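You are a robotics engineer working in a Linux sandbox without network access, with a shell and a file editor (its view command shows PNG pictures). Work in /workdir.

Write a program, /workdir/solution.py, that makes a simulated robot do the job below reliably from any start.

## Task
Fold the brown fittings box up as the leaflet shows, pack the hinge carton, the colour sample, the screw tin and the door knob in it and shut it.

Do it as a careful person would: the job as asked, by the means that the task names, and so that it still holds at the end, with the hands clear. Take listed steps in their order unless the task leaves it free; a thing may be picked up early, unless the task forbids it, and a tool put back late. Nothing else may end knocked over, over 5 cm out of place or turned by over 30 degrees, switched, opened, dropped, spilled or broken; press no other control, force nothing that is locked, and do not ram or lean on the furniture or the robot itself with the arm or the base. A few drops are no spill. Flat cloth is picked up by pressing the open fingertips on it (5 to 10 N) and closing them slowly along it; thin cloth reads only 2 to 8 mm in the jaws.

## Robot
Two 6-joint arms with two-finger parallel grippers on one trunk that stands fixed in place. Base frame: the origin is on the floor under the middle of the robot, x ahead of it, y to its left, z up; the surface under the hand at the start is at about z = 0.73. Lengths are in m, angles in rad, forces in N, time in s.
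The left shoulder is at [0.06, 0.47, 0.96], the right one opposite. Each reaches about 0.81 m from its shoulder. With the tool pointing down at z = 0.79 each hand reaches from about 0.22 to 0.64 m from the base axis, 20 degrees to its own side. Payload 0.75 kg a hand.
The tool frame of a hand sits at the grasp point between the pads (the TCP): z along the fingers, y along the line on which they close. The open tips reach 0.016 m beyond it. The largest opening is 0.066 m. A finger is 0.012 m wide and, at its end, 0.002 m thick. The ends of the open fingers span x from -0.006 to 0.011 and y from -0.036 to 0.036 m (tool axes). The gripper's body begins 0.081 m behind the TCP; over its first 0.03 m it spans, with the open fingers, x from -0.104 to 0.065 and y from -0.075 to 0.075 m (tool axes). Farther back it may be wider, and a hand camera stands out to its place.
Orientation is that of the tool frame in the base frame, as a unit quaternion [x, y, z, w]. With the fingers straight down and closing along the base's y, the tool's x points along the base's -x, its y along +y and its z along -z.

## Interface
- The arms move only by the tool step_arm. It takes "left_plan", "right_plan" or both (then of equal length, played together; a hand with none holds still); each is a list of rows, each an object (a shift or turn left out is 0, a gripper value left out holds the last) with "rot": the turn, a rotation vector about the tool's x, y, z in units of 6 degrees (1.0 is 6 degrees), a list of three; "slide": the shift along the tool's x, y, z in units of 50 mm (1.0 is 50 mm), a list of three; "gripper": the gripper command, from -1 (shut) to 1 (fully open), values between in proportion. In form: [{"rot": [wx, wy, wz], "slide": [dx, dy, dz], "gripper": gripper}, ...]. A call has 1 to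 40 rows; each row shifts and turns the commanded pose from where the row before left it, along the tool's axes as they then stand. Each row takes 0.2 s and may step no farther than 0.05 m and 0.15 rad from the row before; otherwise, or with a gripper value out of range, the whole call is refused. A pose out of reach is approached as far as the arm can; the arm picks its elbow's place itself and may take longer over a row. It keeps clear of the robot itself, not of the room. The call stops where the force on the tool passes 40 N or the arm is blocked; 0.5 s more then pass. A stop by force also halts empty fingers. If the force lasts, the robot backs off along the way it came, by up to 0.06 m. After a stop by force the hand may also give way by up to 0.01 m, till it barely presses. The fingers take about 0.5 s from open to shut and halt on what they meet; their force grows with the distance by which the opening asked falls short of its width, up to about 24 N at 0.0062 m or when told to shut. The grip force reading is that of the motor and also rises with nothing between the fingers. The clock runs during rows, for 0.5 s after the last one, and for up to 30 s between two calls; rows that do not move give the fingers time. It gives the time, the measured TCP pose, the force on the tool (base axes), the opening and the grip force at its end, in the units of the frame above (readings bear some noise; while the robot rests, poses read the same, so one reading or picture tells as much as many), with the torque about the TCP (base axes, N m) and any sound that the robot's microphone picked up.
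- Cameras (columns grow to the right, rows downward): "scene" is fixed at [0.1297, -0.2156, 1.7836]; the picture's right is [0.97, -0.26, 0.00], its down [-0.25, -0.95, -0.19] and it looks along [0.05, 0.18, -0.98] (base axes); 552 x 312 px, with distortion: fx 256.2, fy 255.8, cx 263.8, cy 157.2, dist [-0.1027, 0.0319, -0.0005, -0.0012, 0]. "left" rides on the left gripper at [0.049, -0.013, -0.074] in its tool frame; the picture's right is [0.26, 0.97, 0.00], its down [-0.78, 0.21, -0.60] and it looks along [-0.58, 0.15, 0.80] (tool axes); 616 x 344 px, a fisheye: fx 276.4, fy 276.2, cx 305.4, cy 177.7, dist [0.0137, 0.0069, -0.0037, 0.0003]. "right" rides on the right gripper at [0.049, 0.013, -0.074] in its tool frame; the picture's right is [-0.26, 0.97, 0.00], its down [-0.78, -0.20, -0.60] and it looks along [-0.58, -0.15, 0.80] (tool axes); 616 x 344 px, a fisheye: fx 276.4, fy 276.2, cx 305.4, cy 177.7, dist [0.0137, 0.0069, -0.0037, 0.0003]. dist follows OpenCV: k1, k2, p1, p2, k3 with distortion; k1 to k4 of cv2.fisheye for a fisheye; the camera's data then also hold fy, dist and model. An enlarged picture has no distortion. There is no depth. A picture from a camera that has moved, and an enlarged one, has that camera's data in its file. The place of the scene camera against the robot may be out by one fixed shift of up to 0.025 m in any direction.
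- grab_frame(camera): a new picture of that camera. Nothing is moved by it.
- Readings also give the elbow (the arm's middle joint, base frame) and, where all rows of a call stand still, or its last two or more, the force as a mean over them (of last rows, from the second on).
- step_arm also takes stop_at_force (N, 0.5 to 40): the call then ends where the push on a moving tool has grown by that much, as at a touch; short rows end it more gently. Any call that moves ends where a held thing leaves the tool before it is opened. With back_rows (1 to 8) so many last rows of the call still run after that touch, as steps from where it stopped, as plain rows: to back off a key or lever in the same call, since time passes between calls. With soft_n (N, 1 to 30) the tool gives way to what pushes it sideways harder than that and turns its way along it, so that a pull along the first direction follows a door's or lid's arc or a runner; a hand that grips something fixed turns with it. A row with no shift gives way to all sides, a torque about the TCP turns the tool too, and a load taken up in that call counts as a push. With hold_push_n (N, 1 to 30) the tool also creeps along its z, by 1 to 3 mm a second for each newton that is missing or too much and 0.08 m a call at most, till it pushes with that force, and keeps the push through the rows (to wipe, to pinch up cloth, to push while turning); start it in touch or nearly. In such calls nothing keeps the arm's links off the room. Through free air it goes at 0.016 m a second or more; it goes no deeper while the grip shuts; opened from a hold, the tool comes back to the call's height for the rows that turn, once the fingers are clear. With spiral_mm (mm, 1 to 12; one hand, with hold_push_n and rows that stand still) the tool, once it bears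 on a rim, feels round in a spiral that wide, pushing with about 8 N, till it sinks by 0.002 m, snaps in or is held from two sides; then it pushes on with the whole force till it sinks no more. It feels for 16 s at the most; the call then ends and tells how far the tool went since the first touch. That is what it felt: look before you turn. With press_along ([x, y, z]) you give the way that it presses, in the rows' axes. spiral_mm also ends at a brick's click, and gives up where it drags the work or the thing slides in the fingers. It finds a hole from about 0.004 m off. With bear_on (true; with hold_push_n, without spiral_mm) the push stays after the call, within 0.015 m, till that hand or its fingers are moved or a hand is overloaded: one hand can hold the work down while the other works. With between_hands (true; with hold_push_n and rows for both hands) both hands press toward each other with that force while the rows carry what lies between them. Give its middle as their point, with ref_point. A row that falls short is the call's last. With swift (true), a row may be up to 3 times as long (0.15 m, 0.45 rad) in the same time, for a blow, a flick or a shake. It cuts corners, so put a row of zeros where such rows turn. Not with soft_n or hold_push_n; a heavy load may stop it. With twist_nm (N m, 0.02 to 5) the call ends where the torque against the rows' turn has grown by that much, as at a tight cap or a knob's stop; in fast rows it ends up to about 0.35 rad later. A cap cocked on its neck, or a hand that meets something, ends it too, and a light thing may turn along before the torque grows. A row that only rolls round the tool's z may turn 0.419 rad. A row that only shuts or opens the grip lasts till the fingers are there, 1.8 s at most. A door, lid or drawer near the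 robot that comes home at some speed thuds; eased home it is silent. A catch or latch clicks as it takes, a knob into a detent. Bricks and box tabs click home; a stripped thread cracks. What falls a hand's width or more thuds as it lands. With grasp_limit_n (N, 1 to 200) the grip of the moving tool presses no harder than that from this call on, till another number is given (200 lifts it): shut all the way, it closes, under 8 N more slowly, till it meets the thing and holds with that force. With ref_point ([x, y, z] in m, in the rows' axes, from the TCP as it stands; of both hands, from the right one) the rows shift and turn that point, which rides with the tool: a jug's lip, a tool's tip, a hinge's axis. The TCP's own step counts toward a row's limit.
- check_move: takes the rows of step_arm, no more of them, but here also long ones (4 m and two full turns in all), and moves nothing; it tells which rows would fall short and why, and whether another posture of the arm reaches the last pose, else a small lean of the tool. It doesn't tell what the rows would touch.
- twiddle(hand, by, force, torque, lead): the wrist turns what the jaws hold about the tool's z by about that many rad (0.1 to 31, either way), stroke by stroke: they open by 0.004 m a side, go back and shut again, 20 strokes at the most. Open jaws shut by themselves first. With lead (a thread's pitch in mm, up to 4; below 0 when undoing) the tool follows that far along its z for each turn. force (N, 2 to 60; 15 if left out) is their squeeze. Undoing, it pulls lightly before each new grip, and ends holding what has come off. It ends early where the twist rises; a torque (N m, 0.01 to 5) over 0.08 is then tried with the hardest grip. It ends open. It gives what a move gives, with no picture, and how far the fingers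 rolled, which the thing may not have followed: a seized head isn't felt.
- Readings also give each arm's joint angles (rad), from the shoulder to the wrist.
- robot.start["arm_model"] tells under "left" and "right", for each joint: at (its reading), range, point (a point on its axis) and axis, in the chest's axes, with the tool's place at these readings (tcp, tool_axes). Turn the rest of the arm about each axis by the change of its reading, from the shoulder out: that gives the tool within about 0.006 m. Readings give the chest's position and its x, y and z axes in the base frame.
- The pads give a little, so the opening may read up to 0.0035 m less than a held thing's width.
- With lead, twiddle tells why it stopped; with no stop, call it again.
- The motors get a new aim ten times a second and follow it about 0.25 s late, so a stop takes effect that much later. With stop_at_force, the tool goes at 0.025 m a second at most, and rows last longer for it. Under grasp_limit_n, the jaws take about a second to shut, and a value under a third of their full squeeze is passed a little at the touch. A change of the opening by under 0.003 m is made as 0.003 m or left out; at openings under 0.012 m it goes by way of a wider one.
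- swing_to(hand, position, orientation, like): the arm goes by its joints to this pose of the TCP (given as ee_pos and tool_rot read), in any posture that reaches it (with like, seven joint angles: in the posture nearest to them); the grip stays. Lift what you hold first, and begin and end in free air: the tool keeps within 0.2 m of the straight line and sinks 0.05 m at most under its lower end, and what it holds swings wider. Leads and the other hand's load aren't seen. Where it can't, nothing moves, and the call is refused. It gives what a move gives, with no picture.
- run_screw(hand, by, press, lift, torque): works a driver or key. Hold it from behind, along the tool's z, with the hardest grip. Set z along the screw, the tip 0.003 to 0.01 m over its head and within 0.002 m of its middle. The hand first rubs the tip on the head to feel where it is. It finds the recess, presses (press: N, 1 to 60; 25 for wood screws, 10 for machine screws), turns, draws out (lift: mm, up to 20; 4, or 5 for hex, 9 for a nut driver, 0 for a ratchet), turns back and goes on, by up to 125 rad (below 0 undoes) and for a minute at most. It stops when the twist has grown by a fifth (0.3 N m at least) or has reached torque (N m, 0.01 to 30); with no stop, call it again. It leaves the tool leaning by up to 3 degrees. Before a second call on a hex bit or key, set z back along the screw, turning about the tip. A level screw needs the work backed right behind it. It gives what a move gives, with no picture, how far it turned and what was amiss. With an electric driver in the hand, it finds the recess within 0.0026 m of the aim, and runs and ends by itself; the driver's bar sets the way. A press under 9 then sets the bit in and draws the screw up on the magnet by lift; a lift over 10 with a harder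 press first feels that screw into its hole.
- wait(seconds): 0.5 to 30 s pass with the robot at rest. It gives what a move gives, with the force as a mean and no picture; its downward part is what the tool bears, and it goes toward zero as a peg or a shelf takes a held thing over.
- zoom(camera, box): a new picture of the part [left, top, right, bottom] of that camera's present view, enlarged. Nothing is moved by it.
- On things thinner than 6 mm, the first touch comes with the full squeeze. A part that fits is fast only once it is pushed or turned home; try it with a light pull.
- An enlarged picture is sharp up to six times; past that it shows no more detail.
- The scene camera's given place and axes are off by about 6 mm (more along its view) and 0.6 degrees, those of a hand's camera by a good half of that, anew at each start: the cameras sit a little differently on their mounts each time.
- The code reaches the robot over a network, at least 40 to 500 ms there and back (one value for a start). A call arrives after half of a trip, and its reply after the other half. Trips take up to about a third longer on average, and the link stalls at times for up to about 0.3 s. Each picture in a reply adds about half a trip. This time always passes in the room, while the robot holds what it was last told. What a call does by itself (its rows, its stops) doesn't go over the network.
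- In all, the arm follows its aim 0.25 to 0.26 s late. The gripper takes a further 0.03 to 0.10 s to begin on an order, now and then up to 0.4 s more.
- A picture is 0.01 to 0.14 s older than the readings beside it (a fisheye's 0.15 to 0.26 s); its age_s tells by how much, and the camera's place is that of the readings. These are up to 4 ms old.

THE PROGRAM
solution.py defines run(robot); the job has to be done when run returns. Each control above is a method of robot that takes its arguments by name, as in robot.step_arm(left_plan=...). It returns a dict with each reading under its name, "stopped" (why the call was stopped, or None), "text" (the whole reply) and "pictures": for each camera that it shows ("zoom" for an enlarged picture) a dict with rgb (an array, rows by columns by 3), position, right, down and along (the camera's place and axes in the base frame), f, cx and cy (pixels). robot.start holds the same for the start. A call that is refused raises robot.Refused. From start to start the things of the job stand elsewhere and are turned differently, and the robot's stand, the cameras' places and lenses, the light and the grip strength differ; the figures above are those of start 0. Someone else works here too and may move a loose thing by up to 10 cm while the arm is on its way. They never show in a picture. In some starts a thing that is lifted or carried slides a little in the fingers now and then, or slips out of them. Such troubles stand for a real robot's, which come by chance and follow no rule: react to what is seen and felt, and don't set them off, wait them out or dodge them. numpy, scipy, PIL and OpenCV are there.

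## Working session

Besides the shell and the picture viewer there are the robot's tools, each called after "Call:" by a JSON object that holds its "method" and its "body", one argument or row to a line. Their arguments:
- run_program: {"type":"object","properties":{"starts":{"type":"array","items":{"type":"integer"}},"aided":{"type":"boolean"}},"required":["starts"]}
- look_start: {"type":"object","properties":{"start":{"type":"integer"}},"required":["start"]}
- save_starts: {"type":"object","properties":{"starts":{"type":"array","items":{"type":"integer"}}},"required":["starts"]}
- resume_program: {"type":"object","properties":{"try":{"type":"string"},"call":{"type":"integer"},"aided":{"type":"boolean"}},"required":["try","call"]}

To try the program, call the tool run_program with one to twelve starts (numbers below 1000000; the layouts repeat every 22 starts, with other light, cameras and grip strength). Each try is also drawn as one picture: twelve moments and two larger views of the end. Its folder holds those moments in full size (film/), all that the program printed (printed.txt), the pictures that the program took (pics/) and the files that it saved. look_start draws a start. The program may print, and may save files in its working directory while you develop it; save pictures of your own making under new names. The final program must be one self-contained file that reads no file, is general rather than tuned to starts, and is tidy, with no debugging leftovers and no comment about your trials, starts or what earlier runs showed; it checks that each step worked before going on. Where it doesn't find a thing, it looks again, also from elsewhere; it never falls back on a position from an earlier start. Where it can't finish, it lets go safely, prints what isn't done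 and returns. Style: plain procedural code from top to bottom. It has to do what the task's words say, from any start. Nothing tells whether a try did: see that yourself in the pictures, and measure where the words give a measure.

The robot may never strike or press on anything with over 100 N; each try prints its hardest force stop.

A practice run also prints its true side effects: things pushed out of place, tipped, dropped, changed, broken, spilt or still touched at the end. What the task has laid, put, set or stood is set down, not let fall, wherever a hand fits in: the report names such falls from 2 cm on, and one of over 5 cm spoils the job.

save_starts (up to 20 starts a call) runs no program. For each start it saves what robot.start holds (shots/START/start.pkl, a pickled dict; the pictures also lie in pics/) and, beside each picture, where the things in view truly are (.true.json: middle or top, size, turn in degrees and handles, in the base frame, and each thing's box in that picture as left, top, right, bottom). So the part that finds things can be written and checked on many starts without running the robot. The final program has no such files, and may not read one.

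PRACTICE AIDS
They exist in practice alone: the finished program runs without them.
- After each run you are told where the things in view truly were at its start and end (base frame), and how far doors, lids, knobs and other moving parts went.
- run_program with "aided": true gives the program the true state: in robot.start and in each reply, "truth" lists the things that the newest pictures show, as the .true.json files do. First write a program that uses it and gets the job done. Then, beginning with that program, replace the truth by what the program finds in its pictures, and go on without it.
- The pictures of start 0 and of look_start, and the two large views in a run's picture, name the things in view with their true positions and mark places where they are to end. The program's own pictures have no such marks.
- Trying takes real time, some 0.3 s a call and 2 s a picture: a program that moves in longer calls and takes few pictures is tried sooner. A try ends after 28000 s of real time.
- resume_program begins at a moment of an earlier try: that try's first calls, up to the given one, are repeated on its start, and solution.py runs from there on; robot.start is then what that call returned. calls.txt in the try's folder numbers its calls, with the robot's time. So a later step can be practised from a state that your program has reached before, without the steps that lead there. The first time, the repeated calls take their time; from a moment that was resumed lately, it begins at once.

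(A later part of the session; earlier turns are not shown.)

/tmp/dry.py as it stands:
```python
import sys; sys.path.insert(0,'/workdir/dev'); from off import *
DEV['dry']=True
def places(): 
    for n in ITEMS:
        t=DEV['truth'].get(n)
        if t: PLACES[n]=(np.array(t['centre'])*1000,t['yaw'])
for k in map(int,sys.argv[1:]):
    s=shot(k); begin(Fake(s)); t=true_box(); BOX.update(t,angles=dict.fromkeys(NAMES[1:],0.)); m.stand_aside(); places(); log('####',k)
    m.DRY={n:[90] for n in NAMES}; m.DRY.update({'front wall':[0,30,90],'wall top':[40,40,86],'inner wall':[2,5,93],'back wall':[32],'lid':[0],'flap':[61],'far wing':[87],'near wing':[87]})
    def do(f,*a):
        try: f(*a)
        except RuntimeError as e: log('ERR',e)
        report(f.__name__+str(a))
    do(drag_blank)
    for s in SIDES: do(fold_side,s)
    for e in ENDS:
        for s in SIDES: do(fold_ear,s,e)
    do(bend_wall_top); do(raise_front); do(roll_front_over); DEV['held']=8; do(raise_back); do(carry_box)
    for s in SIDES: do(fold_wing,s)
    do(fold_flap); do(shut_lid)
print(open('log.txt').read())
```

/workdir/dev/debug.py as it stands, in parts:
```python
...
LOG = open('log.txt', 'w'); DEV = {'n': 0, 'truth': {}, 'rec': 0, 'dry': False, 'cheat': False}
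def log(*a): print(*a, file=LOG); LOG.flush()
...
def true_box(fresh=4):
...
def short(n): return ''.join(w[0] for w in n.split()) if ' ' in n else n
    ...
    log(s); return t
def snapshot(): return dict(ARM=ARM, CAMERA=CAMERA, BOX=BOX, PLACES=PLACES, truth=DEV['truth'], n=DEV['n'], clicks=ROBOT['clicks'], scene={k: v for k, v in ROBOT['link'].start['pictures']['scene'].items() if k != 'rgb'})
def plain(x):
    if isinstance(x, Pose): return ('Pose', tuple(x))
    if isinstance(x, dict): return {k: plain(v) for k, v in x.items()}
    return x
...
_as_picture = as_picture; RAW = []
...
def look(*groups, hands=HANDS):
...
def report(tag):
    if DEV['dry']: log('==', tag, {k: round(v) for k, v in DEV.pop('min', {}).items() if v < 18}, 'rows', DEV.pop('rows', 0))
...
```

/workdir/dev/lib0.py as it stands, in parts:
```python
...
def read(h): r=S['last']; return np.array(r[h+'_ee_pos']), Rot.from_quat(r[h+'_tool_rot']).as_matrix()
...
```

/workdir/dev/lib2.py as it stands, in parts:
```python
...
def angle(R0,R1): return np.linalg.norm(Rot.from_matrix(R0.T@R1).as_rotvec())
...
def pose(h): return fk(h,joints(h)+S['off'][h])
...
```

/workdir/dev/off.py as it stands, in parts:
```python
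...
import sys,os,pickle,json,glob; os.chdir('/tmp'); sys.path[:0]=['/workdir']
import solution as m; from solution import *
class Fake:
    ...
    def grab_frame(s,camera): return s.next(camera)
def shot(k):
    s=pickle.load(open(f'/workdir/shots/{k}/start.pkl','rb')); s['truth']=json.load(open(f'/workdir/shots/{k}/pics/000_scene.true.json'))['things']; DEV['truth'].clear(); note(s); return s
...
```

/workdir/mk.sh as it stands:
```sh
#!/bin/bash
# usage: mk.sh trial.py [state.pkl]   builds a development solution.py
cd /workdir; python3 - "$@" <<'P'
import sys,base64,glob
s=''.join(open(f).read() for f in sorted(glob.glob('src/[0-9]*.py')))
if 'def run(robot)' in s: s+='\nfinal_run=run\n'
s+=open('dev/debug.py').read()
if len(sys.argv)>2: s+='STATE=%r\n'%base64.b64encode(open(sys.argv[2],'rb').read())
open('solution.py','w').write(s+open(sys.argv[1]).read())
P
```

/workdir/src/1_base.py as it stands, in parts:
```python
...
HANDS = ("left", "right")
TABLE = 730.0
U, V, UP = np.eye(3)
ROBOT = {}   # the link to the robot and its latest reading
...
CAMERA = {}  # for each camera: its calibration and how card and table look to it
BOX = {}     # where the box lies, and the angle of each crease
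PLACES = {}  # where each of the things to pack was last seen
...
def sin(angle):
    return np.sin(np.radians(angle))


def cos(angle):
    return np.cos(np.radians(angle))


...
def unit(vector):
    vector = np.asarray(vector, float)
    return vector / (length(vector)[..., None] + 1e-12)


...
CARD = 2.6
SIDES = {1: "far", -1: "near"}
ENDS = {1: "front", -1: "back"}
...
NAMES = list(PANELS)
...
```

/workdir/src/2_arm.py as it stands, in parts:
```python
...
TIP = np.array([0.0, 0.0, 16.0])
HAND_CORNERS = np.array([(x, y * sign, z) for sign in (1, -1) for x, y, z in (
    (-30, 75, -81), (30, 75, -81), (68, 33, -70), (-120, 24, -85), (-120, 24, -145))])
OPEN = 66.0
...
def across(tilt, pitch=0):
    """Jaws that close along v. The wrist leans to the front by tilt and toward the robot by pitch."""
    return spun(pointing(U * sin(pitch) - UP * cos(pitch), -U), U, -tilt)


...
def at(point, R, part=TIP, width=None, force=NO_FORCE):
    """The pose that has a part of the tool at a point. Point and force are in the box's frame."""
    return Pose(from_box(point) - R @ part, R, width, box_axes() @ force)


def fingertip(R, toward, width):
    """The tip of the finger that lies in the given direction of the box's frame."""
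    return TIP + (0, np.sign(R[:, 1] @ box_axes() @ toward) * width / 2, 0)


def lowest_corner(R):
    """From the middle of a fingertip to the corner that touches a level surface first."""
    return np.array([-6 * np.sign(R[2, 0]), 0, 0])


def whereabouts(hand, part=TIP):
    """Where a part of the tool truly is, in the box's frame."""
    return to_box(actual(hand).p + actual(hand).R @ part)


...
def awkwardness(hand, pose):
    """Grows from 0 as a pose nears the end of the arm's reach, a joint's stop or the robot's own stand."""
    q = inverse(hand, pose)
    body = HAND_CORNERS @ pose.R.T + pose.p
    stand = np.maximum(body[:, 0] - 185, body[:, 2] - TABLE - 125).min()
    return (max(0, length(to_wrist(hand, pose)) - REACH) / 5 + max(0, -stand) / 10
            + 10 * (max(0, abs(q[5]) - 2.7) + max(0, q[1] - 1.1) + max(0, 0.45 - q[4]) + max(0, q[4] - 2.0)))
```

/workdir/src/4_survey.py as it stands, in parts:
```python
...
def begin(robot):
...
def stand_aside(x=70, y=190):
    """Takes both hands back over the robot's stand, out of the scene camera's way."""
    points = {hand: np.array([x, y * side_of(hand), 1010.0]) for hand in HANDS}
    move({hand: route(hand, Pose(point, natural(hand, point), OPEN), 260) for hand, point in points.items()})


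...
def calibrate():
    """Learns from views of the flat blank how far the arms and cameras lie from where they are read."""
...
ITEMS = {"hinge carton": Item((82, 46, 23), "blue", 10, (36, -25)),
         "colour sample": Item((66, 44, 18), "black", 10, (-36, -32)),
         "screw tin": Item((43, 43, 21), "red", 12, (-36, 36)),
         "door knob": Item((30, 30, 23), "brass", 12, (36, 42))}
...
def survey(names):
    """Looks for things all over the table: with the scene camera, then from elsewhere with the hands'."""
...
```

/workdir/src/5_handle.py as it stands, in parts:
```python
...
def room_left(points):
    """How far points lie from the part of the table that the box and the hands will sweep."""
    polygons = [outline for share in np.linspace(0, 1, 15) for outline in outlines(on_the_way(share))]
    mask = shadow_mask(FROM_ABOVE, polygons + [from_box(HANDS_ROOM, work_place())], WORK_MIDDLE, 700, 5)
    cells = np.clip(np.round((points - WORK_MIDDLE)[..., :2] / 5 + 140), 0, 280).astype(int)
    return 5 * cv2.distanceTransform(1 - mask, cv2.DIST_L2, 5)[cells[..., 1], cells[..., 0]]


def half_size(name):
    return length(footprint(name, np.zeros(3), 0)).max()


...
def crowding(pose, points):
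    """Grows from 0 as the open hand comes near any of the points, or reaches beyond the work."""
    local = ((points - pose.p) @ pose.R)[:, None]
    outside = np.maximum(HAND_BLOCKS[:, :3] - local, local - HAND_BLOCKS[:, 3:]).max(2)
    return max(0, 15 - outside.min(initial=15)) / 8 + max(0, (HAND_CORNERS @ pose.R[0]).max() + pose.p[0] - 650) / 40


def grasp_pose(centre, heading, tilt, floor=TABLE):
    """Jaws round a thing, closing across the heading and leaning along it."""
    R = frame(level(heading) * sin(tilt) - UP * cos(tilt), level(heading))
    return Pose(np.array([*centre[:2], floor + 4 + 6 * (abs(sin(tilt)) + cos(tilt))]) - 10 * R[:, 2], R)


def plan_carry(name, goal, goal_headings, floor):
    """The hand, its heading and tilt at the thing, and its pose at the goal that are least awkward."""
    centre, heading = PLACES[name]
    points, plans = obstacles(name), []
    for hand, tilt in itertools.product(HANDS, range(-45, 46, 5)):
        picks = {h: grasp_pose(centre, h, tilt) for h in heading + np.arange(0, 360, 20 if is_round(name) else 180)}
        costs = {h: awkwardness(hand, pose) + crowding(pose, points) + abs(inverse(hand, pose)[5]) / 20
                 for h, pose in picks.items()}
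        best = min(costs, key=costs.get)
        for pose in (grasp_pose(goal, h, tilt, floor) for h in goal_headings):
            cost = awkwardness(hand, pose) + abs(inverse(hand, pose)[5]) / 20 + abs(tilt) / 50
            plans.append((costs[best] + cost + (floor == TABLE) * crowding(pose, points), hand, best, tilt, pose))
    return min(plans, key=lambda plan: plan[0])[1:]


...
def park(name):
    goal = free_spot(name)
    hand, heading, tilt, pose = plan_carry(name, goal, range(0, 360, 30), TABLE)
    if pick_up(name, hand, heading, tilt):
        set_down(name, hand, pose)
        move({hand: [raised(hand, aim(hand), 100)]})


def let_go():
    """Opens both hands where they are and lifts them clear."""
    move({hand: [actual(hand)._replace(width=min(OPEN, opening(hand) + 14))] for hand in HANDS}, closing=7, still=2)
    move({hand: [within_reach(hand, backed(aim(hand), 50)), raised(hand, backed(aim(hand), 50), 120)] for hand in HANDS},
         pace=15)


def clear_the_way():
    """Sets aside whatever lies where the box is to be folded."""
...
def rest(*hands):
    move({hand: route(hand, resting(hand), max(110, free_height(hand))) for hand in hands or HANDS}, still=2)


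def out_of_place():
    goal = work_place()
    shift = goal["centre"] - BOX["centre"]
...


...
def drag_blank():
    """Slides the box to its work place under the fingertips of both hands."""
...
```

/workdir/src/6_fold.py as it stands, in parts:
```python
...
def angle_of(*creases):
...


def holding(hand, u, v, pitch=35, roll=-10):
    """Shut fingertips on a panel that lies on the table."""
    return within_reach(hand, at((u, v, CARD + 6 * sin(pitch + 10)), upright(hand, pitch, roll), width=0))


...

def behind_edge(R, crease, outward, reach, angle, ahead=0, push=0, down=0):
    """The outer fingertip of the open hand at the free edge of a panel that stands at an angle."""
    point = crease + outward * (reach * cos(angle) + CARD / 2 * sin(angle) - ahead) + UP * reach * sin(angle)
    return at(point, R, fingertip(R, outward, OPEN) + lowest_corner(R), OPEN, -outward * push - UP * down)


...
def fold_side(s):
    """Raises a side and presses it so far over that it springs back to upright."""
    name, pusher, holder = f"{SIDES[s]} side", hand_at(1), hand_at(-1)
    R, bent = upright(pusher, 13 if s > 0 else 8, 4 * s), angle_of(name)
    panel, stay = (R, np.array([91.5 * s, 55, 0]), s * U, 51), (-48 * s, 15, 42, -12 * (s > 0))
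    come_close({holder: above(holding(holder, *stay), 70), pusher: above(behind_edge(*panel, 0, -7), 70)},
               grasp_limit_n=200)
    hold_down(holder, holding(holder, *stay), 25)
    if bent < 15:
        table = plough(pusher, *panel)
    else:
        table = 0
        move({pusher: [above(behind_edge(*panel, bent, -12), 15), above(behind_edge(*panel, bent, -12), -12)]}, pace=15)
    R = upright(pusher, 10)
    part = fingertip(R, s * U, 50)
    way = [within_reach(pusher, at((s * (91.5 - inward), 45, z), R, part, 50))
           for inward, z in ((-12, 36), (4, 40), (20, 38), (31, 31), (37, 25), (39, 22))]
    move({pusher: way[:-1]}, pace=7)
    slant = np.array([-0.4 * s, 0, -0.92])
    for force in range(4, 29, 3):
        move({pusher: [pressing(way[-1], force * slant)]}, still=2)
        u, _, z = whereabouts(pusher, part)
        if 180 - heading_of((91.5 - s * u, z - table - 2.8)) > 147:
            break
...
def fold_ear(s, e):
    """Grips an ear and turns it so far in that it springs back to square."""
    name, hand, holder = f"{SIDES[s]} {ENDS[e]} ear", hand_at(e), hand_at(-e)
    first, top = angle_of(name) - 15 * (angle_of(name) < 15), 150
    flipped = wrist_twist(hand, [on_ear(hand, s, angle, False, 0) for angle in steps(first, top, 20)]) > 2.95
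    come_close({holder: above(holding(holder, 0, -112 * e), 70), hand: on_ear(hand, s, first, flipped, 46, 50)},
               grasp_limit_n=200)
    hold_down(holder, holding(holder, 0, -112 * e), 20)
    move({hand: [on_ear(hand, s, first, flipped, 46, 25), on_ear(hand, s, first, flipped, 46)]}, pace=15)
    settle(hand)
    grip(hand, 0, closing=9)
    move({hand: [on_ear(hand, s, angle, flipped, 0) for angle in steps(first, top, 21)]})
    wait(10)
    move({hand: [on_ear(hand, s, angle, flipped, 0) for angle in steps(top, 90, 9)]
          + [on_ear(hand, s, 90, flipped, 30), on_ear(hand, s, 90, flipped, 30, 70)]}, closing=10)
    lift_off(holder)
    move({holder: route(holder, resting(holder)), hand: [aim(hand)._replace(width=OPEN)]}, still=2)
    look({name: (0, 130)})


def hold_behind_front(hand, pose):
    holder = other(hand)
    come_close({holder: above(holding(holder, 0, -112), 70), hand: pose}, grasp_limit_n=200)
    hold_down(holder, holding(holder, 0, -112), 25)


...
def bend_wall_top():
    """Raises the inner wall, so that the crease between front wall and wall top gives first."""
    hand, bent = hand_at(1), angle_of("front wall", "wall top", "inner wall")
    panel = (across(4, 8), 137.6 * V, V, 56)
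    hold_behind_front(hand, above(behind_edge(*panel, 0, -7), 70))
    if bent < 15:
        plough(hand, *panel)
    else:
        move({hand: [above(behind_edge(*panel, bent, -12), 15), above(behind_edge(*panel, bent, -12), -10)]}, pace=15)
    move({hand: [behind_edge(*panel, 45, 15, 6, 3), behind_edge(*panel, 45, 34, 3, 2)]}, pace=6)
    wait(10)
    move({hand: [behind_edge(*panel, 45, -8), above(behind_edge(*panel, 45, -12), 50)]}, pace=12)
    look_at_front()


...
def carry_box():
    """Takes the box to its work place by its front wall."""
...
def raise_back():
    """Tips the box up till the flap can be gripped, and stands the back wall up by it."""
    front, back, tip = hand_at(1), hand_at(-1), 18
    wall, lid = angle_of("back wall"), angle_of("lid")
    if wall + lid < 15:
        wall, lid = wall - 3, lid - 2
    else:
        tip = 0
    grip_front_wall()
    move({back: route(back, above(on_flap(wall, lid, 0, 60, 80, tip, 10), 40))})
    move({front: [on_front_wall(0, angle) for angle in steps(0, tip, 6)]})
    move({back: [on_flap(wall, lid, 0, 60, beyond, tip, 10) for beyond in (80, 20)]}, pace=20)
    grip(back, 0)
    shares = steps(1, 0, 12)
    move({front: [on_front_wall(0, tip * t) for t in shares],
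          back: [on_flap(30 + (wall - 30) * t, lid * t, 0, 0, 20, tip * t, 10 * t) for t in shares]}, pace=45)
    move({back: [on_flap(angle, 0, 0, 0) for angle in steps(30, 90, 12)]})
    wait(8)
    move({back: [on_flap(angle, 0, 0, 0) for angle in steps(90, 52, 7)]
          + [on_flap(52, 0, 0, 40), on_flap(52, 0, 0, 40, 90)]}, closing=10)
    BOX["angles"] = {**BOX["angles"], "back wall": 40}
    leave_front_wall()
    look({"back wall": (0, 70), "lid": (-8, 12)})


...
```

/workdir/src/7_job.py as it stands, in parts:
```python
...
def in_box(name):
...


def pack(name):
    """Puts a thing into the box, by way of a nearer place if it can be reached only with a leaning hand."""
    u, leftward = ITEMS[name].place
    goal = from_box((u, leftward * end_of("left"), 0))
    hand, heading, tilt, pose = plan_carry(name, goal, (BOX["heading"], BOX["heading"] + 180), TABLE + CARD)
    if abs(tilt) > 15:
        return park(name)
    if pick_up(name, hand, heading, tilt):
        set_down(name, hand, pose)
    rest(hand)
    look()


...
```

```bash
cd /workdir && python3 - <<'P'
s=open('src/6_fold.py').read()
s=s.replace('''def behind_edge(R, crease, outward, reach, angle, ahead=0, push=0, down=0):
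    """The outer fingertip of the open hand at the free edge of a panel that stands at an angle."""
    point = crease + outward * (reach * cos(angle) + CARD / 2 * sin(angle) - ahead) + UP * reach * sin(angle)
    return at(point, R, fingertip(R, outward, OPEN) + lowest_corner(R), OPEN, -outward * push - UP * down)
''','''def behind_edge(R, crease, outward, reach, anchor, angle, ahead=0, push=0, down=0):
    """The outer fingertip at the free edge of a panel that stands at an angle, pushing toward an anchor."""
    point = crease + outward * (reach * cos(angle) + CARD / 2 * sin(angle) - ahead)
    return at(point + UP * reach * sin(angle), R, fingertip(R, outward, OPEN) + lowest_corner(R), OPEN,
              unit((*anchor, 0) - point) * push - UP * down)
''')
s=s.replace('''    panel, stay = (R, np.array([91.5 * s, 55, 0]), s * U, 51), (-48 * s, 15, 42, -12 * (s > 0))
''','''    stay = (55, 0, 40, 12) if s < 0 else (-52, 0, 40, 0)
    panel = (R, np.array([91.5 * s, 55, 0]), s * U, 51, stay[:2])
''')
s=s.replace("(91.5 - inward), 45, z)","(91.5 - inward), 55, z)")
s=s.replace("panel = (across(4, 8), 137.6 * V, V, 56)","panel = (across(4, 8), 137.6 * V, V, 56, (0, -112))")
s=s.replace("holding(holder, 0, -112 * e)","holding(holder, 0, -112 * e, 35, -10 * s)")
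s=s.replace("holding(holder, 0, -112)","holding(holder, 0, -112, 35, -10)").replace("def holding(hand, u, v, pitch=35, roll=-10)","def holding(hand, u, v, pitch, roll)")
open('src/6_fold.py','w').write(s)
s=open('src/7_job.py').read()
s+='''# ---------------------------------------------------------------- the job

def bring_to_work_place():
    for _ in range(5):
        if not out_of_place():
            return
        if BOX.get("locked"):
            carry_box()
        else:
            clear_the_way()
            drag_blank()
    raise RuntimeError("the box cannot be brought within reach of both hands")


def fold(crease, least, step, *arguments):
    """Takes a step, again if need be, till the crease is seen to stand at least at that angle."""
    for _ in range(5):
        if angle_of(crease) < least:
            try:
                bring_to_work_place()
                step(*arguments)
            except RuntimeError as trouble:
                print(f"{trouble}; looking again")
                let_go()
                rest()
                look({crease: (0, 130)})
    if angle_of(crease) < least:
        raise RuntimeError(f"the {crease} does not stay folded")


def fold_box():
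    for s in (-1, 1):
        fold(f"{SIDES[s]} side", 82, fold_side, s)
    for e, s in itertools.product(ENDS, SIDES):
        fold(f"{SIDES[s]} {ENDS[e]} ear", 78, fold_ear, s, e)
    fold("wall top", 25, bend_wall_top)
    fold("front wall", 20, raise_front)
    fold("inner wall", 80, roll_front_over)
    fold("back wall", 22, raise_back)
    for s in SIDES:
        fold(f"{SIDES[s]} wing", 82, fold_wing, s)
    fold("flap", 45, fold_flap)


def pack_box():
    for name in ITEMS:
        for _ in range(7):
            if not in_box(name):
                try:
                    pack(name)
                except RuntimeError as trouble:
                    print(f"{trouble}; looking again")
                    let_go()
                    survey([name])
        if not in_box(name):
            raise RuntimeError(f"the {name} is not in the box")


def run(robot):
    begin(robot)
    try:
        calibrate()
        survey(ITEMS)
        clear_the_way()
        fold_box()
        pack_box()
        fold("lid", 84, shut_lid)
    except (RuntimeError, robot.Refused) as trouble:
        print(f"Not done: {trouble}.")
        let_go()
'''
open('src/7_job.py','w').write(s)
s=open('dev/debug.py').read()
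s+='''
def traced(name, tag=None):
    f = globals()[name]
    def g(*a, **k):
        label = name + ''.join('_%s' % str(x).replace(' ', '') for x in a if isinstance(x, (int, str)) and x not in HANDS)
        if not DEV['dry']:
            DEV['marks'] = DEV.get('marks', 0) + 1; pickle.dump(plain(snapshot()), open('state_%d.pkl' % DEV['n'], 'wb')); log('>>', label, 'call', DEV['n'], 't%.0f' % DEV['t'])
        return f(*a, **k)
    globals()[name] = g
for _n in ('park', 'drag_blank', 'fold_side', 'fold_ear', 'bend_wall_top', 'raise_front', 'roll_front_over', 'raise_back', 'carry_box', 'fold_wing', 'fold_flap', 'pack', 'shut_lid'): traced(_n)
_print = print
def print(*a, **k):
    if 'file' not in k and __name__ != 'solution_offline' and 'link' in ROBOT and not DEV['dry']: _print('PRINT', *a, file=LOG); LOG.flush()
    _print(*a, **k)
def peek(tag, names, h=None, part=TIP):
    if DEV['dry'] or 'truth' not in ROBOT['link'].start: return
    ROBOT['link'].grab_frame(camera='scene'); t = true_box(0)
    log('   peek', tag, *['%s=%.0f' % (short(n), t['angles'][n]) for n in names if t and n in t['angles']], *(('tip', whereabouts(h, part)) if h else ()))
'''
open('dev/debug.py','w').write(s)
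P
sed -i 's/^import solution as m; from solution import \*/import builtins, solution as m; from solution import *; print=builtins.print/' dev/off.py
cat > dev/t2.py <<'E'
_w = wait
def wait(seconds):
    _w(seconds); peek('held', [n for n in NAMES[1:] if DEV.get('now', '') in (n,) or DEV.get('now') in ('wall top', 'front wall') and n in ('front wall', 'wall top', 'inner wall')])
_fold = fold
def fold(crease, *a): DEV['now'] = crease; _fold(crease, *a)
def trial(robot):
    DEV['cheat'] = True; final_run(robot)
E
./mk.sh dev/t2.py; sed -i 's/for s in SIDES: do(fold_side,s)/for s in (-1,1): do(fold_side,s)/' /tmp/dry.py; python3 /tmp/dry.py 9 | grep -v "{}"
cat > /tmp/d3.py <<'E'
import sys,time; sys.path.insert(0,'/workdir/dev'); from off import *
DEV['dry']=True
for k in range(22):
    s=shot(k); begin(Fake(s)); t=true_box(); BOX.update(t,angles=dict.fromkeys(NAMES[1:],0.)); m.stand_aside(); report('')
    for n in ITEMS:
        t=DEV['truth'].get(n)
        if t: PLACES[n]=(np.array(t['centre'])*1000,t['yaw'])
    CAMERA['scene'].update(table=0.0); pic=m._as_picture('scene',s['pictures']['scene']); m.zoom_on=lambda *a: dict(pic,brown=pic['brown']*0,light=pic['light']*0)
    def spot_item(p,name,mid,r):
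        if r==30: PLACES[name]=(np.array([*mid[:2],740]),PLACES[name][1])
        return True
    m.spot_item=spot_item; m.take=lambda h:None; out=[]; m.holds=lambda *a:True; m.DRY={}
    for n in PLACES:
        if room_left(PLACES[n][0])<half_size(n)+12: a=PLACES[n][0]; park(n); out.append('%s %s->%s room %d'%(n[:5],a[:2].round(),PLACES[n][0][:2].round(),room_left(PLACES[n][0])-half_size(n)))
    drag_blank(); report('%d %s'%(k,out))
    BOX['angles']={**dict.fromkeys(NAMES[1:],90.),'back wall':32,'lid':0,'flap':61}
    for n in PLACES:
        for i in range(3):
            if not in_box(n): pack(n)
        if i!=2 or not in_box(n): log('fail',n)
    report('   pack %d'%len(PLACES))
print(''.join(l for l in open('log.txt') if not l.startswith('==  {')))
E
time python3 /tmp/d3.py
```

```text
#### 9
== g(-1,) {'hands': 16, 'rlim1': 9} rows 148
== g(1,) {'llim1': 17} rows 146
== g(1, -1) {'rlim1': 17} rows 135
   jump left [ 0.1 -0.1 -0.  -0.3 -0.1  0.4]
   jump left [ 0.1 -0.  -0.1 -0.3  0.   0.4]
== g() {'hands': 10, 'rq4': 18} rows 257
== g(1,) {'rlim5': 13} rows 229
Traceback (most recent call last):
  File "/tmp/d3.py", line 14, in <module>
    if room_left(PLACES[n][0])<half_size(n)+12: a=PLACES[n][0]; park(n); out.append('%s %s->%s room %d'%(n[:5],a[:2].round(),PLACES[n][0][:2].round(),room_left(PLACES[n][0])-half_size(n)))
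                                                                ~~~~^^^
  File "/workdir/solution.py", line 1861, in g
    return f(*a, **k)
  File "/workdir/solution.py", line 1174, in park
    goal = free_spot(name)
  File "/workdir/solution.py", line 1166, in free_spot
    length((grid - shoulder(HANDS[centre[1] < 0]))[..., :2]) - 570, 255 - grid[..., 0], grid[..., 0] - 590,
                            ~~~~~^^^^^^^^^^^^^^^
TypeError: tuple indices must be integers or slices, not numpy.bool

real	0m0.619s
user	0m0.696s
sys	0m0.063s
```

```bash
cd /workdir && sed -i 's/HANDS\[centre\[1\] < 0\]/HANDS[int(centre[1] < 0)]/' src/5_handle.py && ./mk.sh dev/t2.py && time python3 /tmp/d3.py | sed 's/screw/tin/; s/door /knob/' | cut -c1-220
```

```text
== 0 ['hinge [ 381. -343.]->[ 380. -385.] room 27', 'tin [542. 311.]->[555. 315.] room 25', 'knob [316. 372.]->[255. 370.] room 27'] {} rows 437
fail colour sample
==    pack 4 {'rtable': -5, 'rlim1': 12} rows 920
== 1 ['colou [ 445. -437.]->[ 445. -455.] room 25', 'tin [317. 332.]->[290. 330.] room 27', 'knob [521. 244.]->[535. 280.] room 24'] {} rows 436
==    pack 4 {'llim1': 17} rows 618
== 2 ['colou [ 334. -338.]->[ 335. -375.] room 25'] {} rows 195
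==    pack 4 {'ltable': -5, 'rlim1': 12} rows 689
== 3 ['hinge [ 510. -357.]->[ 520. -370.] room 27', 'tin [437. 325.]->[560. 295.] room 26'] {'llim1': 16} rows 327
==    pack 4 {'rlim1': 12} rows 541
== 4 ['hinge [ 487. -324.]->[ 490. -375.] room 25', 'knob [439. 391.]->[545. 340.] room 27'] {} rows 312
==    pack 4 {'rlim1': 12} rows 591
== 5 ['knob [354. 304.]->[550. 305.] room 25'] {'llim1': 12} rows 202
==    pack 4 {'rlim1': 12} rows 558
== 6 ['hinge [ 512. -386.]->[ 565. -390.] room 25', 'colou [ 380. -342.]->[ 580. -285.] room 26'] {'rlim1': 12} rows 357
==    pack 4 {'llim1': 12} rows 560
== 7 ['tin [315. 197.]->[570. 240.] room 25', 'knob [364. 266.]->[550. 320.] room 27'] {'llim1': 12} rows 330
==    pack 4 {'rlim1': 12} rows 560
== 8 ['tin [381. 349.]->[550. 345.] room 27', 'knob [278. 182.]->[255. 345.] room 21'] {'llim1': 11} rows 333
==    pack 4 {'rlim1': 12} rows 586
== 9 [] {} rows 90
==    pack 4 {'llim1': 18, 'rlim1': 12} rows 781
== 10 ['tin [398. 269.]->[560. 290.] room 25', 'knob [318. 394.]->[260. 390.] room 27'] {} rows 325
==    pack 4 {'rtable': -5, 'rlim1': 12} rows 789
== 11 ['knob [301. 352.]->[255. 350.] room 22'] {} rows 189
==    pack 4 {'llim1': 11, 'rlim1': 12} rows 713
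== 12 ['tin [410. 239.]->[590. 320.] room 61'] {'llim1': 9} rows 216
==    pack 4 {'rlim1': 12} rows 577
== 13 ['colou [ 284. -324.]->[ 270. -325.] room 25', 'tin [318. 322.]->[560. 290.] room 25'] {} rows 313
==    pack 4 {'ltable': 8} rows 1006
== 14 ['hinge [ 400. -347.]->[ 300. -460.] room 28'] {'rlim1': 16} rows 199
==    pack 4 {'ltable': -5, 'llim1': 12} rows 796
== 15 ['hinge [ 493. -290.]->[ 580. -315.] room 24', 'colou [ 373. -345.]->[ 550. -415.] room 25'] {'rlim1': 12} rows 346
fail hinge carton
==    pack 4 {} rows 865
== 16 ['hinge [ 316. -281.]->[ 260. -320.] room 25', 'tin [326. 383.]->[255. 380.] room 24', 'knob [423. 372.]->[535. 375.] room 25'] {} rows 419
fail hinge carton
==    pack 4 {} rows 803
== 17 ['hinge [ 543. -343.]->[ 575. -345.] room 26', 'colou [ 399. -352.]->[ 255. -420.] room 21'] {'rlim1': 12} rows 349
==    pack 4 {'llim1': 12} rows 583
== 18 ['knob [352. 238.]->[555. 280.] room 25'] {} rows 192
==    pack 4 {'llim1': 12, 'rlim1': 12} rows 755
== 19 ['tin [292. 348.]->[255. 345.] room 15'] {} rows 188
fail hinge carton
==    pack 4 {'llim1': 12, 'rtable': 8} rows 939
== 20 ['colou [ 290. -229.]->[ 255. -310.] room 25', 'tin [319. 297.]->[555. 315.] room 25', 'knob [407. 303.]->[565. 235.] room 25'] {'llim1': 18} rows 467
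==    pack 4 {'rlim1': 12} rows 547
== 21 ['hinge [ 299. -424.]->[ 290. -455.] room 25', 'tin [382. 292.]->[285. 315.] room 25', 'knob [240.   9.]->[570. 220.] room 25'] {} rows 462
==    pack 4 {'llim1': 12, 'rlim1': 13} rows 647

real	0m38.335s
user	0m37.740s
sys	0m0.102s
```

```bash
cd /workdir && python3 - <<'P'
s=open('src/5_handle.py').read()
s=s.replace('''    """Grows from 0 as the open hand comes near any of the points, or reaches beyond the work."""''','''    """Grows from 0 as the open hand comes near any of the points or the table, or reaches beyond the work."""''')
s=s.replace('''    return max(0, 15 - outside.min(initial=15)) / 8 + max(0, (HAND_CORNERS @ pose.R[0]).max() + pose.p[0] - 650) / 40
''','''    body = HAND_CORNERS @ pose.R.T + pose.p
    return (max(0, 15 - outside.min(initial=15)) / 8 + max(0, TABLE + 35 - body[:, 2].min()) / 4
            + max(0, body[:, 0].max() - 650) / 40)
''')
s=s.replace("def plan_carry(name, goal, goal_headings, floor):","def plan_carry(name, goal, goal_headings, floor, most_tilt):").replace("range(-45, 46, 5)","range(-most_tilt, most_tilt + 1, 5)").replace("range(0, 360, 30), TABLE)","range(0, 360, 30), TABLE, 45)")
open('src/5_handle.py','w').write(s)
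s=open('src/7_job.py').read()
s=s.replace("TABLE + CARD)\n    if abs(tilt) > 15:","TABLE + CARD, 15)\n    if awkwardness(hand, grasp_pose(PLACES[name][0], heading, tilt)) > 2:")
open('src/7_job.py','w').write(s)
P
./mk.sh dev/t2.py && python3 /tmp/d3.py | grep -E "pack|fail|ERR|jump" | cut -c1-120 | paste - - | cut -c1-200
```

```text
==    pack 4 {'rlim1': 12} rows 552	==    pack 4 {'llim1': 17} rows 618
==    pack 4 {'rlim1': 12} rows 561	==    pack 4 {'rlim1': 12} rows 541
==    pack 4 {'rlim1': 12} rows 591	==    pack 4 {'rlim1': 12} rows 558
==    pack 4 {'llim1': 12} rows 560	==    pack 4 {'rlim1': 12} rows 560
==    pack 4 {'rlim1': 12} rows 586	==    pack 4 {'llim1': 12, 'rlim1': 12} rows 602
==    pack 4 {'rlim1': 9} rows 733	==    pack 4 {'llim1': 8, 'rlim1': 12} rows 706
==    pack 4 {'rlim1': 12} rows 577	==    pack 4 {'llim1': 12} rows 598
==    pack 4 {'llim1': 12} rows 605	==    pack 4 {} rows 629
==    pack 4 {'rlim1': 12} rows 565	==    pack 4 {'llim1': 12} rows 583
==    pack 4 {'llim1': 18, 'rlim1': 12} rows 743	==    pack 4 {'llim1': 12, 'rlim1': 12} rows 581
==    pack 4 {'rlim1': 12} rows 547	==    pack 4 {'llim1': 12, 'rlim1': 13} rows 647
```

Call:
{"method": "run_program", "body": {
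  "starts": [2,12,14],
  "aided": true
}}

```text
start 2: the program ran to its end; ended at 666 s after 372 calls; force stops 0; side effects: none; picture: runs/060_start2/film.png
truly, at the start (base frame, m): brown fittings box middle [0.396, 0.153, 0.731], turned 159.0 degrees; hinge carton middle [0.458, -0.387, 0.741], turned 179.0 degrees; brown fittings box inside top [0.396, 0.151, 0.733], turned 159.0 degrees; colour sample middle [0.334, -0.338, 0.739], turned 41.0 degrees; screw tin middle [0.65, 0.398, 0.74], turned -29.0 degrees; door knob middle [0.387, 0.433, 0.741], turned -147.0 degrees; brown fittings box lid middle [0.318, -0.052, 0.731], turned to 0.0 degrees (shut 90.0, open 0.0); brown fittings box right lid wing middle [0.217, -0.017, 0.731], turned to 0.0 degrees (shut 90.0, open 0.0); brown fittings box lid flap middle [0.281, -0.147, 0.731], turned to 0.0 degrees (shut 90.0, open 0.0); brown fittings box back wall middle [0.356, 0.048, 0.731], turned to -0.0 degrees (shut 90.0, open 0.0); brown fittings box left lid wing middle [0.416, -0.093, 0.731], turned to 0.0 degrees (shut 90.0, open 0.0); brown fittings box right back ear middle [0.247, 0.091, 0.731], turned to 0.0 degrees (shut 90.0, open 0.0); brown fittings box left back ear middle [0.466, 0.007, 0.731], turned to 0.0 degrees (shut 90.0, open 0.0); brown fittings box front wall middle [0.437, 0.258, 0.731], turned to -0.0 degrees (shut 90.0, open 0.0); brown fittings box wall top middle [0.447, 0.285, 0.731], turned to -0.0 degrees (shut 90.0, open 0.0); brown fittings box right front ear middle [0.328, 0.3, 0.731], turned to -0.0 degrees (shut 90.0, open 0.0)
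truly, at the end (base frame, m): brown fittings box middle [0.401, 0.05, 0.732], turned -180.0 degrees; hinge carton middle [0.458, -0.387, 0.741], turned 179.0 degrees; brown fittings box inside top [0.401, 0.049, 0.733], turned -180.0 degrees; colour sample middle [0.318, -0.365, 0.739], turned 29.0 degrees; screw tin middle [0.65, 0.398, 0.74], turned -29.0 degrees; door knob middle [0.387, 0.433, 0.741], turned -147.0 degrees; brown fittings box left back ear middle [0.465, -0.032, 0.758], turned to 91.1 degrees (shut 90.0, open 0.0); brown fittings box left lid wing middle [0.509, -0.172, 0.732], turned to 0.1 degrees (shut 90.0, open 0.0); brown fittings box back wall middle [0.401, -0.062, 0.732], turned to -0.1 degrees (shut 90.0, open 0.0); brown fittings box lid middle [0.402, -0.169, 0.731], turned to 0.1 degrees (shut 90.0, open 0.0); brown fittings box left side middle [0.493, 0.051, 0.757], turned to 88.2 degrees (shut 90.0, open 0.0); brown fittings box right back ear middle [0.303, -0.061, 0.757], turned to -12.1 degrees (shut 90.0, open 0.0); brown fittings box lid flap middle [0.403, -0.271, 0.732], turned to 0.0 degrees (shut 90.0, open 0.0); brown fittings box right lid wing middle [0.295, -0.173, 0.732], turned to 0.1 degrees (shut 90.0, open 0.0); brown fittings box left front ear middle [0.463, 0.134, 0.758], turned to 89.4 degrees (shut 90.0, open 0.0); brown fittings box right side middle [0.308, 0.05, 0.757], turned to 87.0 degrees (shut 90.0, open 0.0)
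truly, parts that move: brown fittings box lid turns from 90 (shut) to 0 (open) degrees: 0 at the start, 0 to 0.1 on the way, 0.1 at the end; brown fittings box right lid wing turns from 90 (shut) to 0 (open) degrees: 0 at the start, 0 to 0.1 on the way, 0.1 at the end; brown fittings box lid flap turns from 90 (shut) to 0 (open) degrees: 0 at the start, 0 to 0 on the way, 0 at the end; brown fittings box back wall turns from 90 (shut) to 0 (open) degrees: -0 at the start, -0.1 to 0.2 on the way, -0.1 at the end; brown fittings box left lid wing turns from 90 (shut) to 0 (open) degrees: 0 at the start, 0 to 0.1 on the way, 0.1 at the end; brown fittings box right back ear turns from 90 (shut) to 0 (open) degrees: 0 at the start, -26.6 to 0 on the way, -12.1 at the end; brown fittings box left back ear turns from 90 (shut) to 0 (open) degrees: 0 at the start, -31.7 to 152.7 on the way, 91.1 at the end; brown fittings box front wall turns from 90 (shut) to 0 (open) degrees: -0 at the start, -0 to 0.1 on the way, 0 at the end
the box cannot be brought within reach of both hands; looking again
the right arm cannot reach where it has to go; looking again
the right arm cannot reach where it has to go; looking again
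Not done: the right arm cannot reach where it has to go.

start 12: the program ran to its end; ended at 609 s after 310 calls; force stops 0; side effects: none; picture: runs/060_start12/film.png
truly, at the start (base frame, m): brown fittings box middle [0.429, -0.101, 0.731], turned 149.0 degrees; hinge carton middle [0.587, -0.526, 0.741], turned -83.0 degrees; brown fittings box inside top [0.428, -0.102, 0.733], turned 149.0 degrees; colour sample middle [0.411, -0.476, 0.739], turned -148.0 degrees; screw tin middle [0.41, 0.239, 0.74], turned -109.0 degrees; door knob middle [0.564, 0.251, 0.741], turned 51.0 degrees; brown fittings box right front ear middle [0.388, 0.056, 0.731], turned to -0.0 degrees (shut 90.0, open 0.0); brown fittings box right side middle [0.329, -0.039, 0.731], turned to 0.0 degrees (shut 90.0, open 0.0); brown fittings box back wall middle [0.37, -0.196, 0.731], turned to -0.0 degrees (shut 90.0, open 0.0); brown fittings box lid middle [0.314, -0.288, 0.731], turned to 0.0 degrees (shut 90.0, open 0.0); brown fittings box left lid wing middle [0.404, -0.346, 0.731], turned to 0.0 degrees (shut 90.0, open 0.0); brown fittings box left back ear middle [0.47, -0.257, 0.731], turned to 0.0 degrees (shut 90.0, open 0.0); brown fittings box front wall middle [0.487, -0.005, 0.731], turned to -0.0 degrees (shut 90.0, open 0.0); brown fittings box wall top middle [0.502, 0.02, 0.731], turned to -0.0 degrees (shut 90.0, open 0.0); brown fittings box right lid wing middle [0.222, -0.235, 0.731], turned to 0.0 degrees (shut 90.0, open 0.0); brown fittings box right back ear middle [0.271, -0.135, 0.731], turned to 0.0 degrees (shut 90.0, open 0.0)
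truly, at the end (base frame, m): brown fittings box middle [0.405, 0.051, 0.732], turned 179.0 degrees; hinge carton middle [0.587, -0.526, 0.741], turned -83.0 degrees; brown fittings box inside top [0.405, 0.049, 0.733], turned 179.0 degrees; colour sample middle [0.411, -0.476, 0.739], turned -148.0 degrees; screw tin middle [0.585, 0.324, 0.74], turned 141.0 degrees; door knob middle [0.564, 0.251, 0.741], turned 51.0 degrees; brown fittings box left back ear middle [0.466, -0.034, 0.757], turned to 88.4 degrees (shut 90.0, open 0.0); brown fittings box left lid wing middle [0.508, -0.173, 0.732], turned to 0.1 degrees (shut 90.0, open 0.0); brown fittings box lid middle [0.402, -0.168, 0.731], turned to 0.0 degrees (shut 90.0, open 0.0); brown fittings box back wall middle [0.403, -0.061, 0.732], turned to -0.0 degrees (shut 90.0, open 0.0); brown fittings box left side middle [0.496, 0.05, 0.757], turned to 90.9 degrees (shut 90.0, open 0.0); brown fittings box lid flap middle [0.4, -0.271, 0.732], turned to 0.0 degrees (shut 90.0, open 0.0); brown fittings box right back ear middle [0.304, -0.058, 0.757], turned to -13.0 degrees (shut 90.0, open 0.0); leaflet middle [0.732, -0.033, 0.863], turned -87.0 degrees; brown fittings box right lid wing middle [0.295, -0.17, 0.732], turned to 0.1 degrees (shut 90.0, open 0.0); brown fittings box left front ear middle [0.468, 0.134, 0.757], turned to 89.3 degrees (shut 90.0, open 0.0)
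truly, parts that move: brown fittings box right front ear turns from 90 (shut) to 0 (open) degrees: -0 at the start, -27.9 to 150.2 on the way, 89.6 at the end; brown fittings box right side turns from 90 (shut) to 0 (open) degrees: 0 at the start, 0 to 146.8 on the way, 87.8 at the end; brown fittings box back wall turns from 90 (shut) to 0 (open) degrees: -0 at the start, -0 to 0.3 on the way, -0 at the end; brown fittings box lid turns from 90 (shut) to 0 (open) degrees: 0 at the start, -0.1 to 0.1 on the way, 0 at the end; brown fittings box left lid wing turns from 90 (shut) to 0 (open) degrees: 0 at the start, 0 to 0.1 on the way, 0.1 at the end; brown fittings box left back ear turns from 90 (shut) to 0 (open) degrees: 0 at the start, -47.2 to 150 on the way, 88.4 at the end; brown fittings box front wall turns from 90 (shut) to 0 (open) degrees: -0 at the start, -0 to 0.2 on the way, -0 at the end; brown fittings box wall top turns from 90 (shut) to 0 (open) degrees: -0 at the start, -0 to 0.2 on the way, 0.2 at the end
the box cannot be brought within reach of both hands; looking again
the right arm cannot reach where it has to go; looking again
the right arm cannot reach where it has to go; looking again
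Not done: the right arm cannot reach where it has to go.

start 14: the program ran to its end; ended at 486 s after 216 calls; force stops 0; side effects: none; picture: runs/060_start14/film.png
truly, at the start (base frame, m): brown fittings box middle [0.472, -0.04, 0.731], turned 8.0 degrees; hinge carton middle [0.4, -0.347, 0.741], turned -176.0 degrees; brown fittings box inside top [0.472, -0.038, 0.733], turned 8.0 degrees; colour sample middle [0.408, -0.491, 0.739], turned -162.0 degrees; screw tin middle [0.644, 0.297, 0.74], turned 150.0 degrees; door knob middle [0.441, 0.34, 0.741], turned -84.0 degrees; brown fittings box left front ear middle [0.372, -0.168, 0.731], turned to -0.0 degrees (shut 90.0, open 0.0); brown fittings box wall top middle [0.492, -0.18, 0.731], turned to -0.0 degrees (shut 90.0, open 0.0); brown fittings box inner wall middle [0.496, -0.208, 0.731], turned to -0.0 degrees (shut 90.0, open 0.0); brown fittings box front wall middle [0.488, -0.151, 0.731], turned to -0.0 degrees (shut 90.0, open 0.0); brown fittings box left side middle [0.356, -0.056, 0.731], turned to 0.0 degrees (shut 90.0, open 0.0); brown fittings box left lid wing middle [0.335, 0.165, 0.731], turned to 0.0 degrees (shut 90.0, open 0.0); brown fittings box left back ear middle [0.341, 0.054, 0.731], turned to 0.0 degrees (shut 90.0, open 0.0); brown fittings box lid middle [0.442, 0.177, 0.731], turned to 0.0 degrees (shut 90.0, open 0.0); brown fittings box back wall middle [0.457, 0.071, 0.731], turned to -0.0 degrees (shut 90.0, open 0.0); brown fittings box lid flap middle [0.427, 0.279, 0.731], turned to 0.0 degrees (shut 90.0, open 0.0)
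truly, at the end (base frame, m): brown fittings box middle [0.404, -0.042, 0.732], turned 1.0 degrees; hinge carton middle [0.514, -0.466, 0.741], turned -179.0 degrees; brown fittings box inside top [0.404, -0.04, 0.733], turned 1.0 degrees; colour sample middle [0.408, -0.491, 0.739], turned -162.0 degrees; screw tin middle [0.644, 0.297, 0.74], turned 150.0 degrees; door knob middle [0.441, 0.34, 0.741], turned -84.0 degrees; brown fittings box right back ear middle [0.465, 0.043, 0.757], turned to 89.1 degrees (shut 90.0, open 0.0); brown fittings box right lid wing middle [0.508, 0.182, 0.732], turned to 0.1 degrees (shut 90.0, open 0.0); brown fittings box back wall middle [0.402, 0.07, 0.732], turned to -0.1 degrees (shut 90.0, open 0.0); brown fittings box lid middle [0.401, 0.177, 0.731], turned to 0.1 degrees (shut 90.0, open 0.0); brown fittings box right side middle [0.495, -0.041, 0.757], turned to 91.0 degrees (shut 90.0, open 0.0); brown fittings box left back ear middle [0.303, 0.068, 0.757], turned to -12.9 degrees (shut 90.0, open 0.0); brown fittings box lid flap middle [0.399, 0.28, 0.732], turned to 0.1 degrees (shut 90.0, open 0.0); brown fittings box left lid wing middle [0.294, 0.179, 0.732], turned to 0.1 degrees (shut 90.0, open 0.0); brown fittings box right front ear middle [0.467, -0.124, 0.756], turned to 90.2 degrees (shut 90.0, open 0.0); brown fittings box inner wall middle [0.407, -0.211, 0.732], turned to -0.0 degrees (shut 90.0, open 0.0)
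truly, parts that move: brown fittings box left front ear turns from 90 (shut) to 0 (open) degrees: -0 at the start, -27.9 to 149.2 on the way, 89 at the end; brown fittings box wall top turns from 90 (shut) to 0 (open) degrees: -0 at the start, -0 to 0.2 on the way, 0.2 at the end; brown fittings box inner wall turns from 90 (shut) to 0 (open) degrees: -0 at the start, -0 to -0 on the way, -0 at the end; brown fittings box front wall turns from 90 (shut) to 0 (open) degrees: -0 at the start, -0 to 0.1 on the way, 0 at the end; brown fittings box left side turns from 90 (shut) to 0 (open) degrees: 0 at the start, 0 to 146.4 on the way, 87.6 at the end; brown fittings box left lid wing turns from 90 (shut) to 0 (open) degrees: 0 at the start, 0 to 0.1 on the way, 0.1 at the end; brown fittings box left back ear turns from 90 (shut) to 0 (open) degrees: 0 at the start, -27.9 to 0 on the way, -12.9 at the end; brown fittings box lid turns from 90 (shut) to 0 (open) degrees: 0 at the start, 0 to 0.1 on the way, 0.1 at the end
the left arm cannot reach where it has to go; looking again
the left arm cannot reach where it has to go; looking again
Not done: the left arm cannot reach where it has to go.
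```

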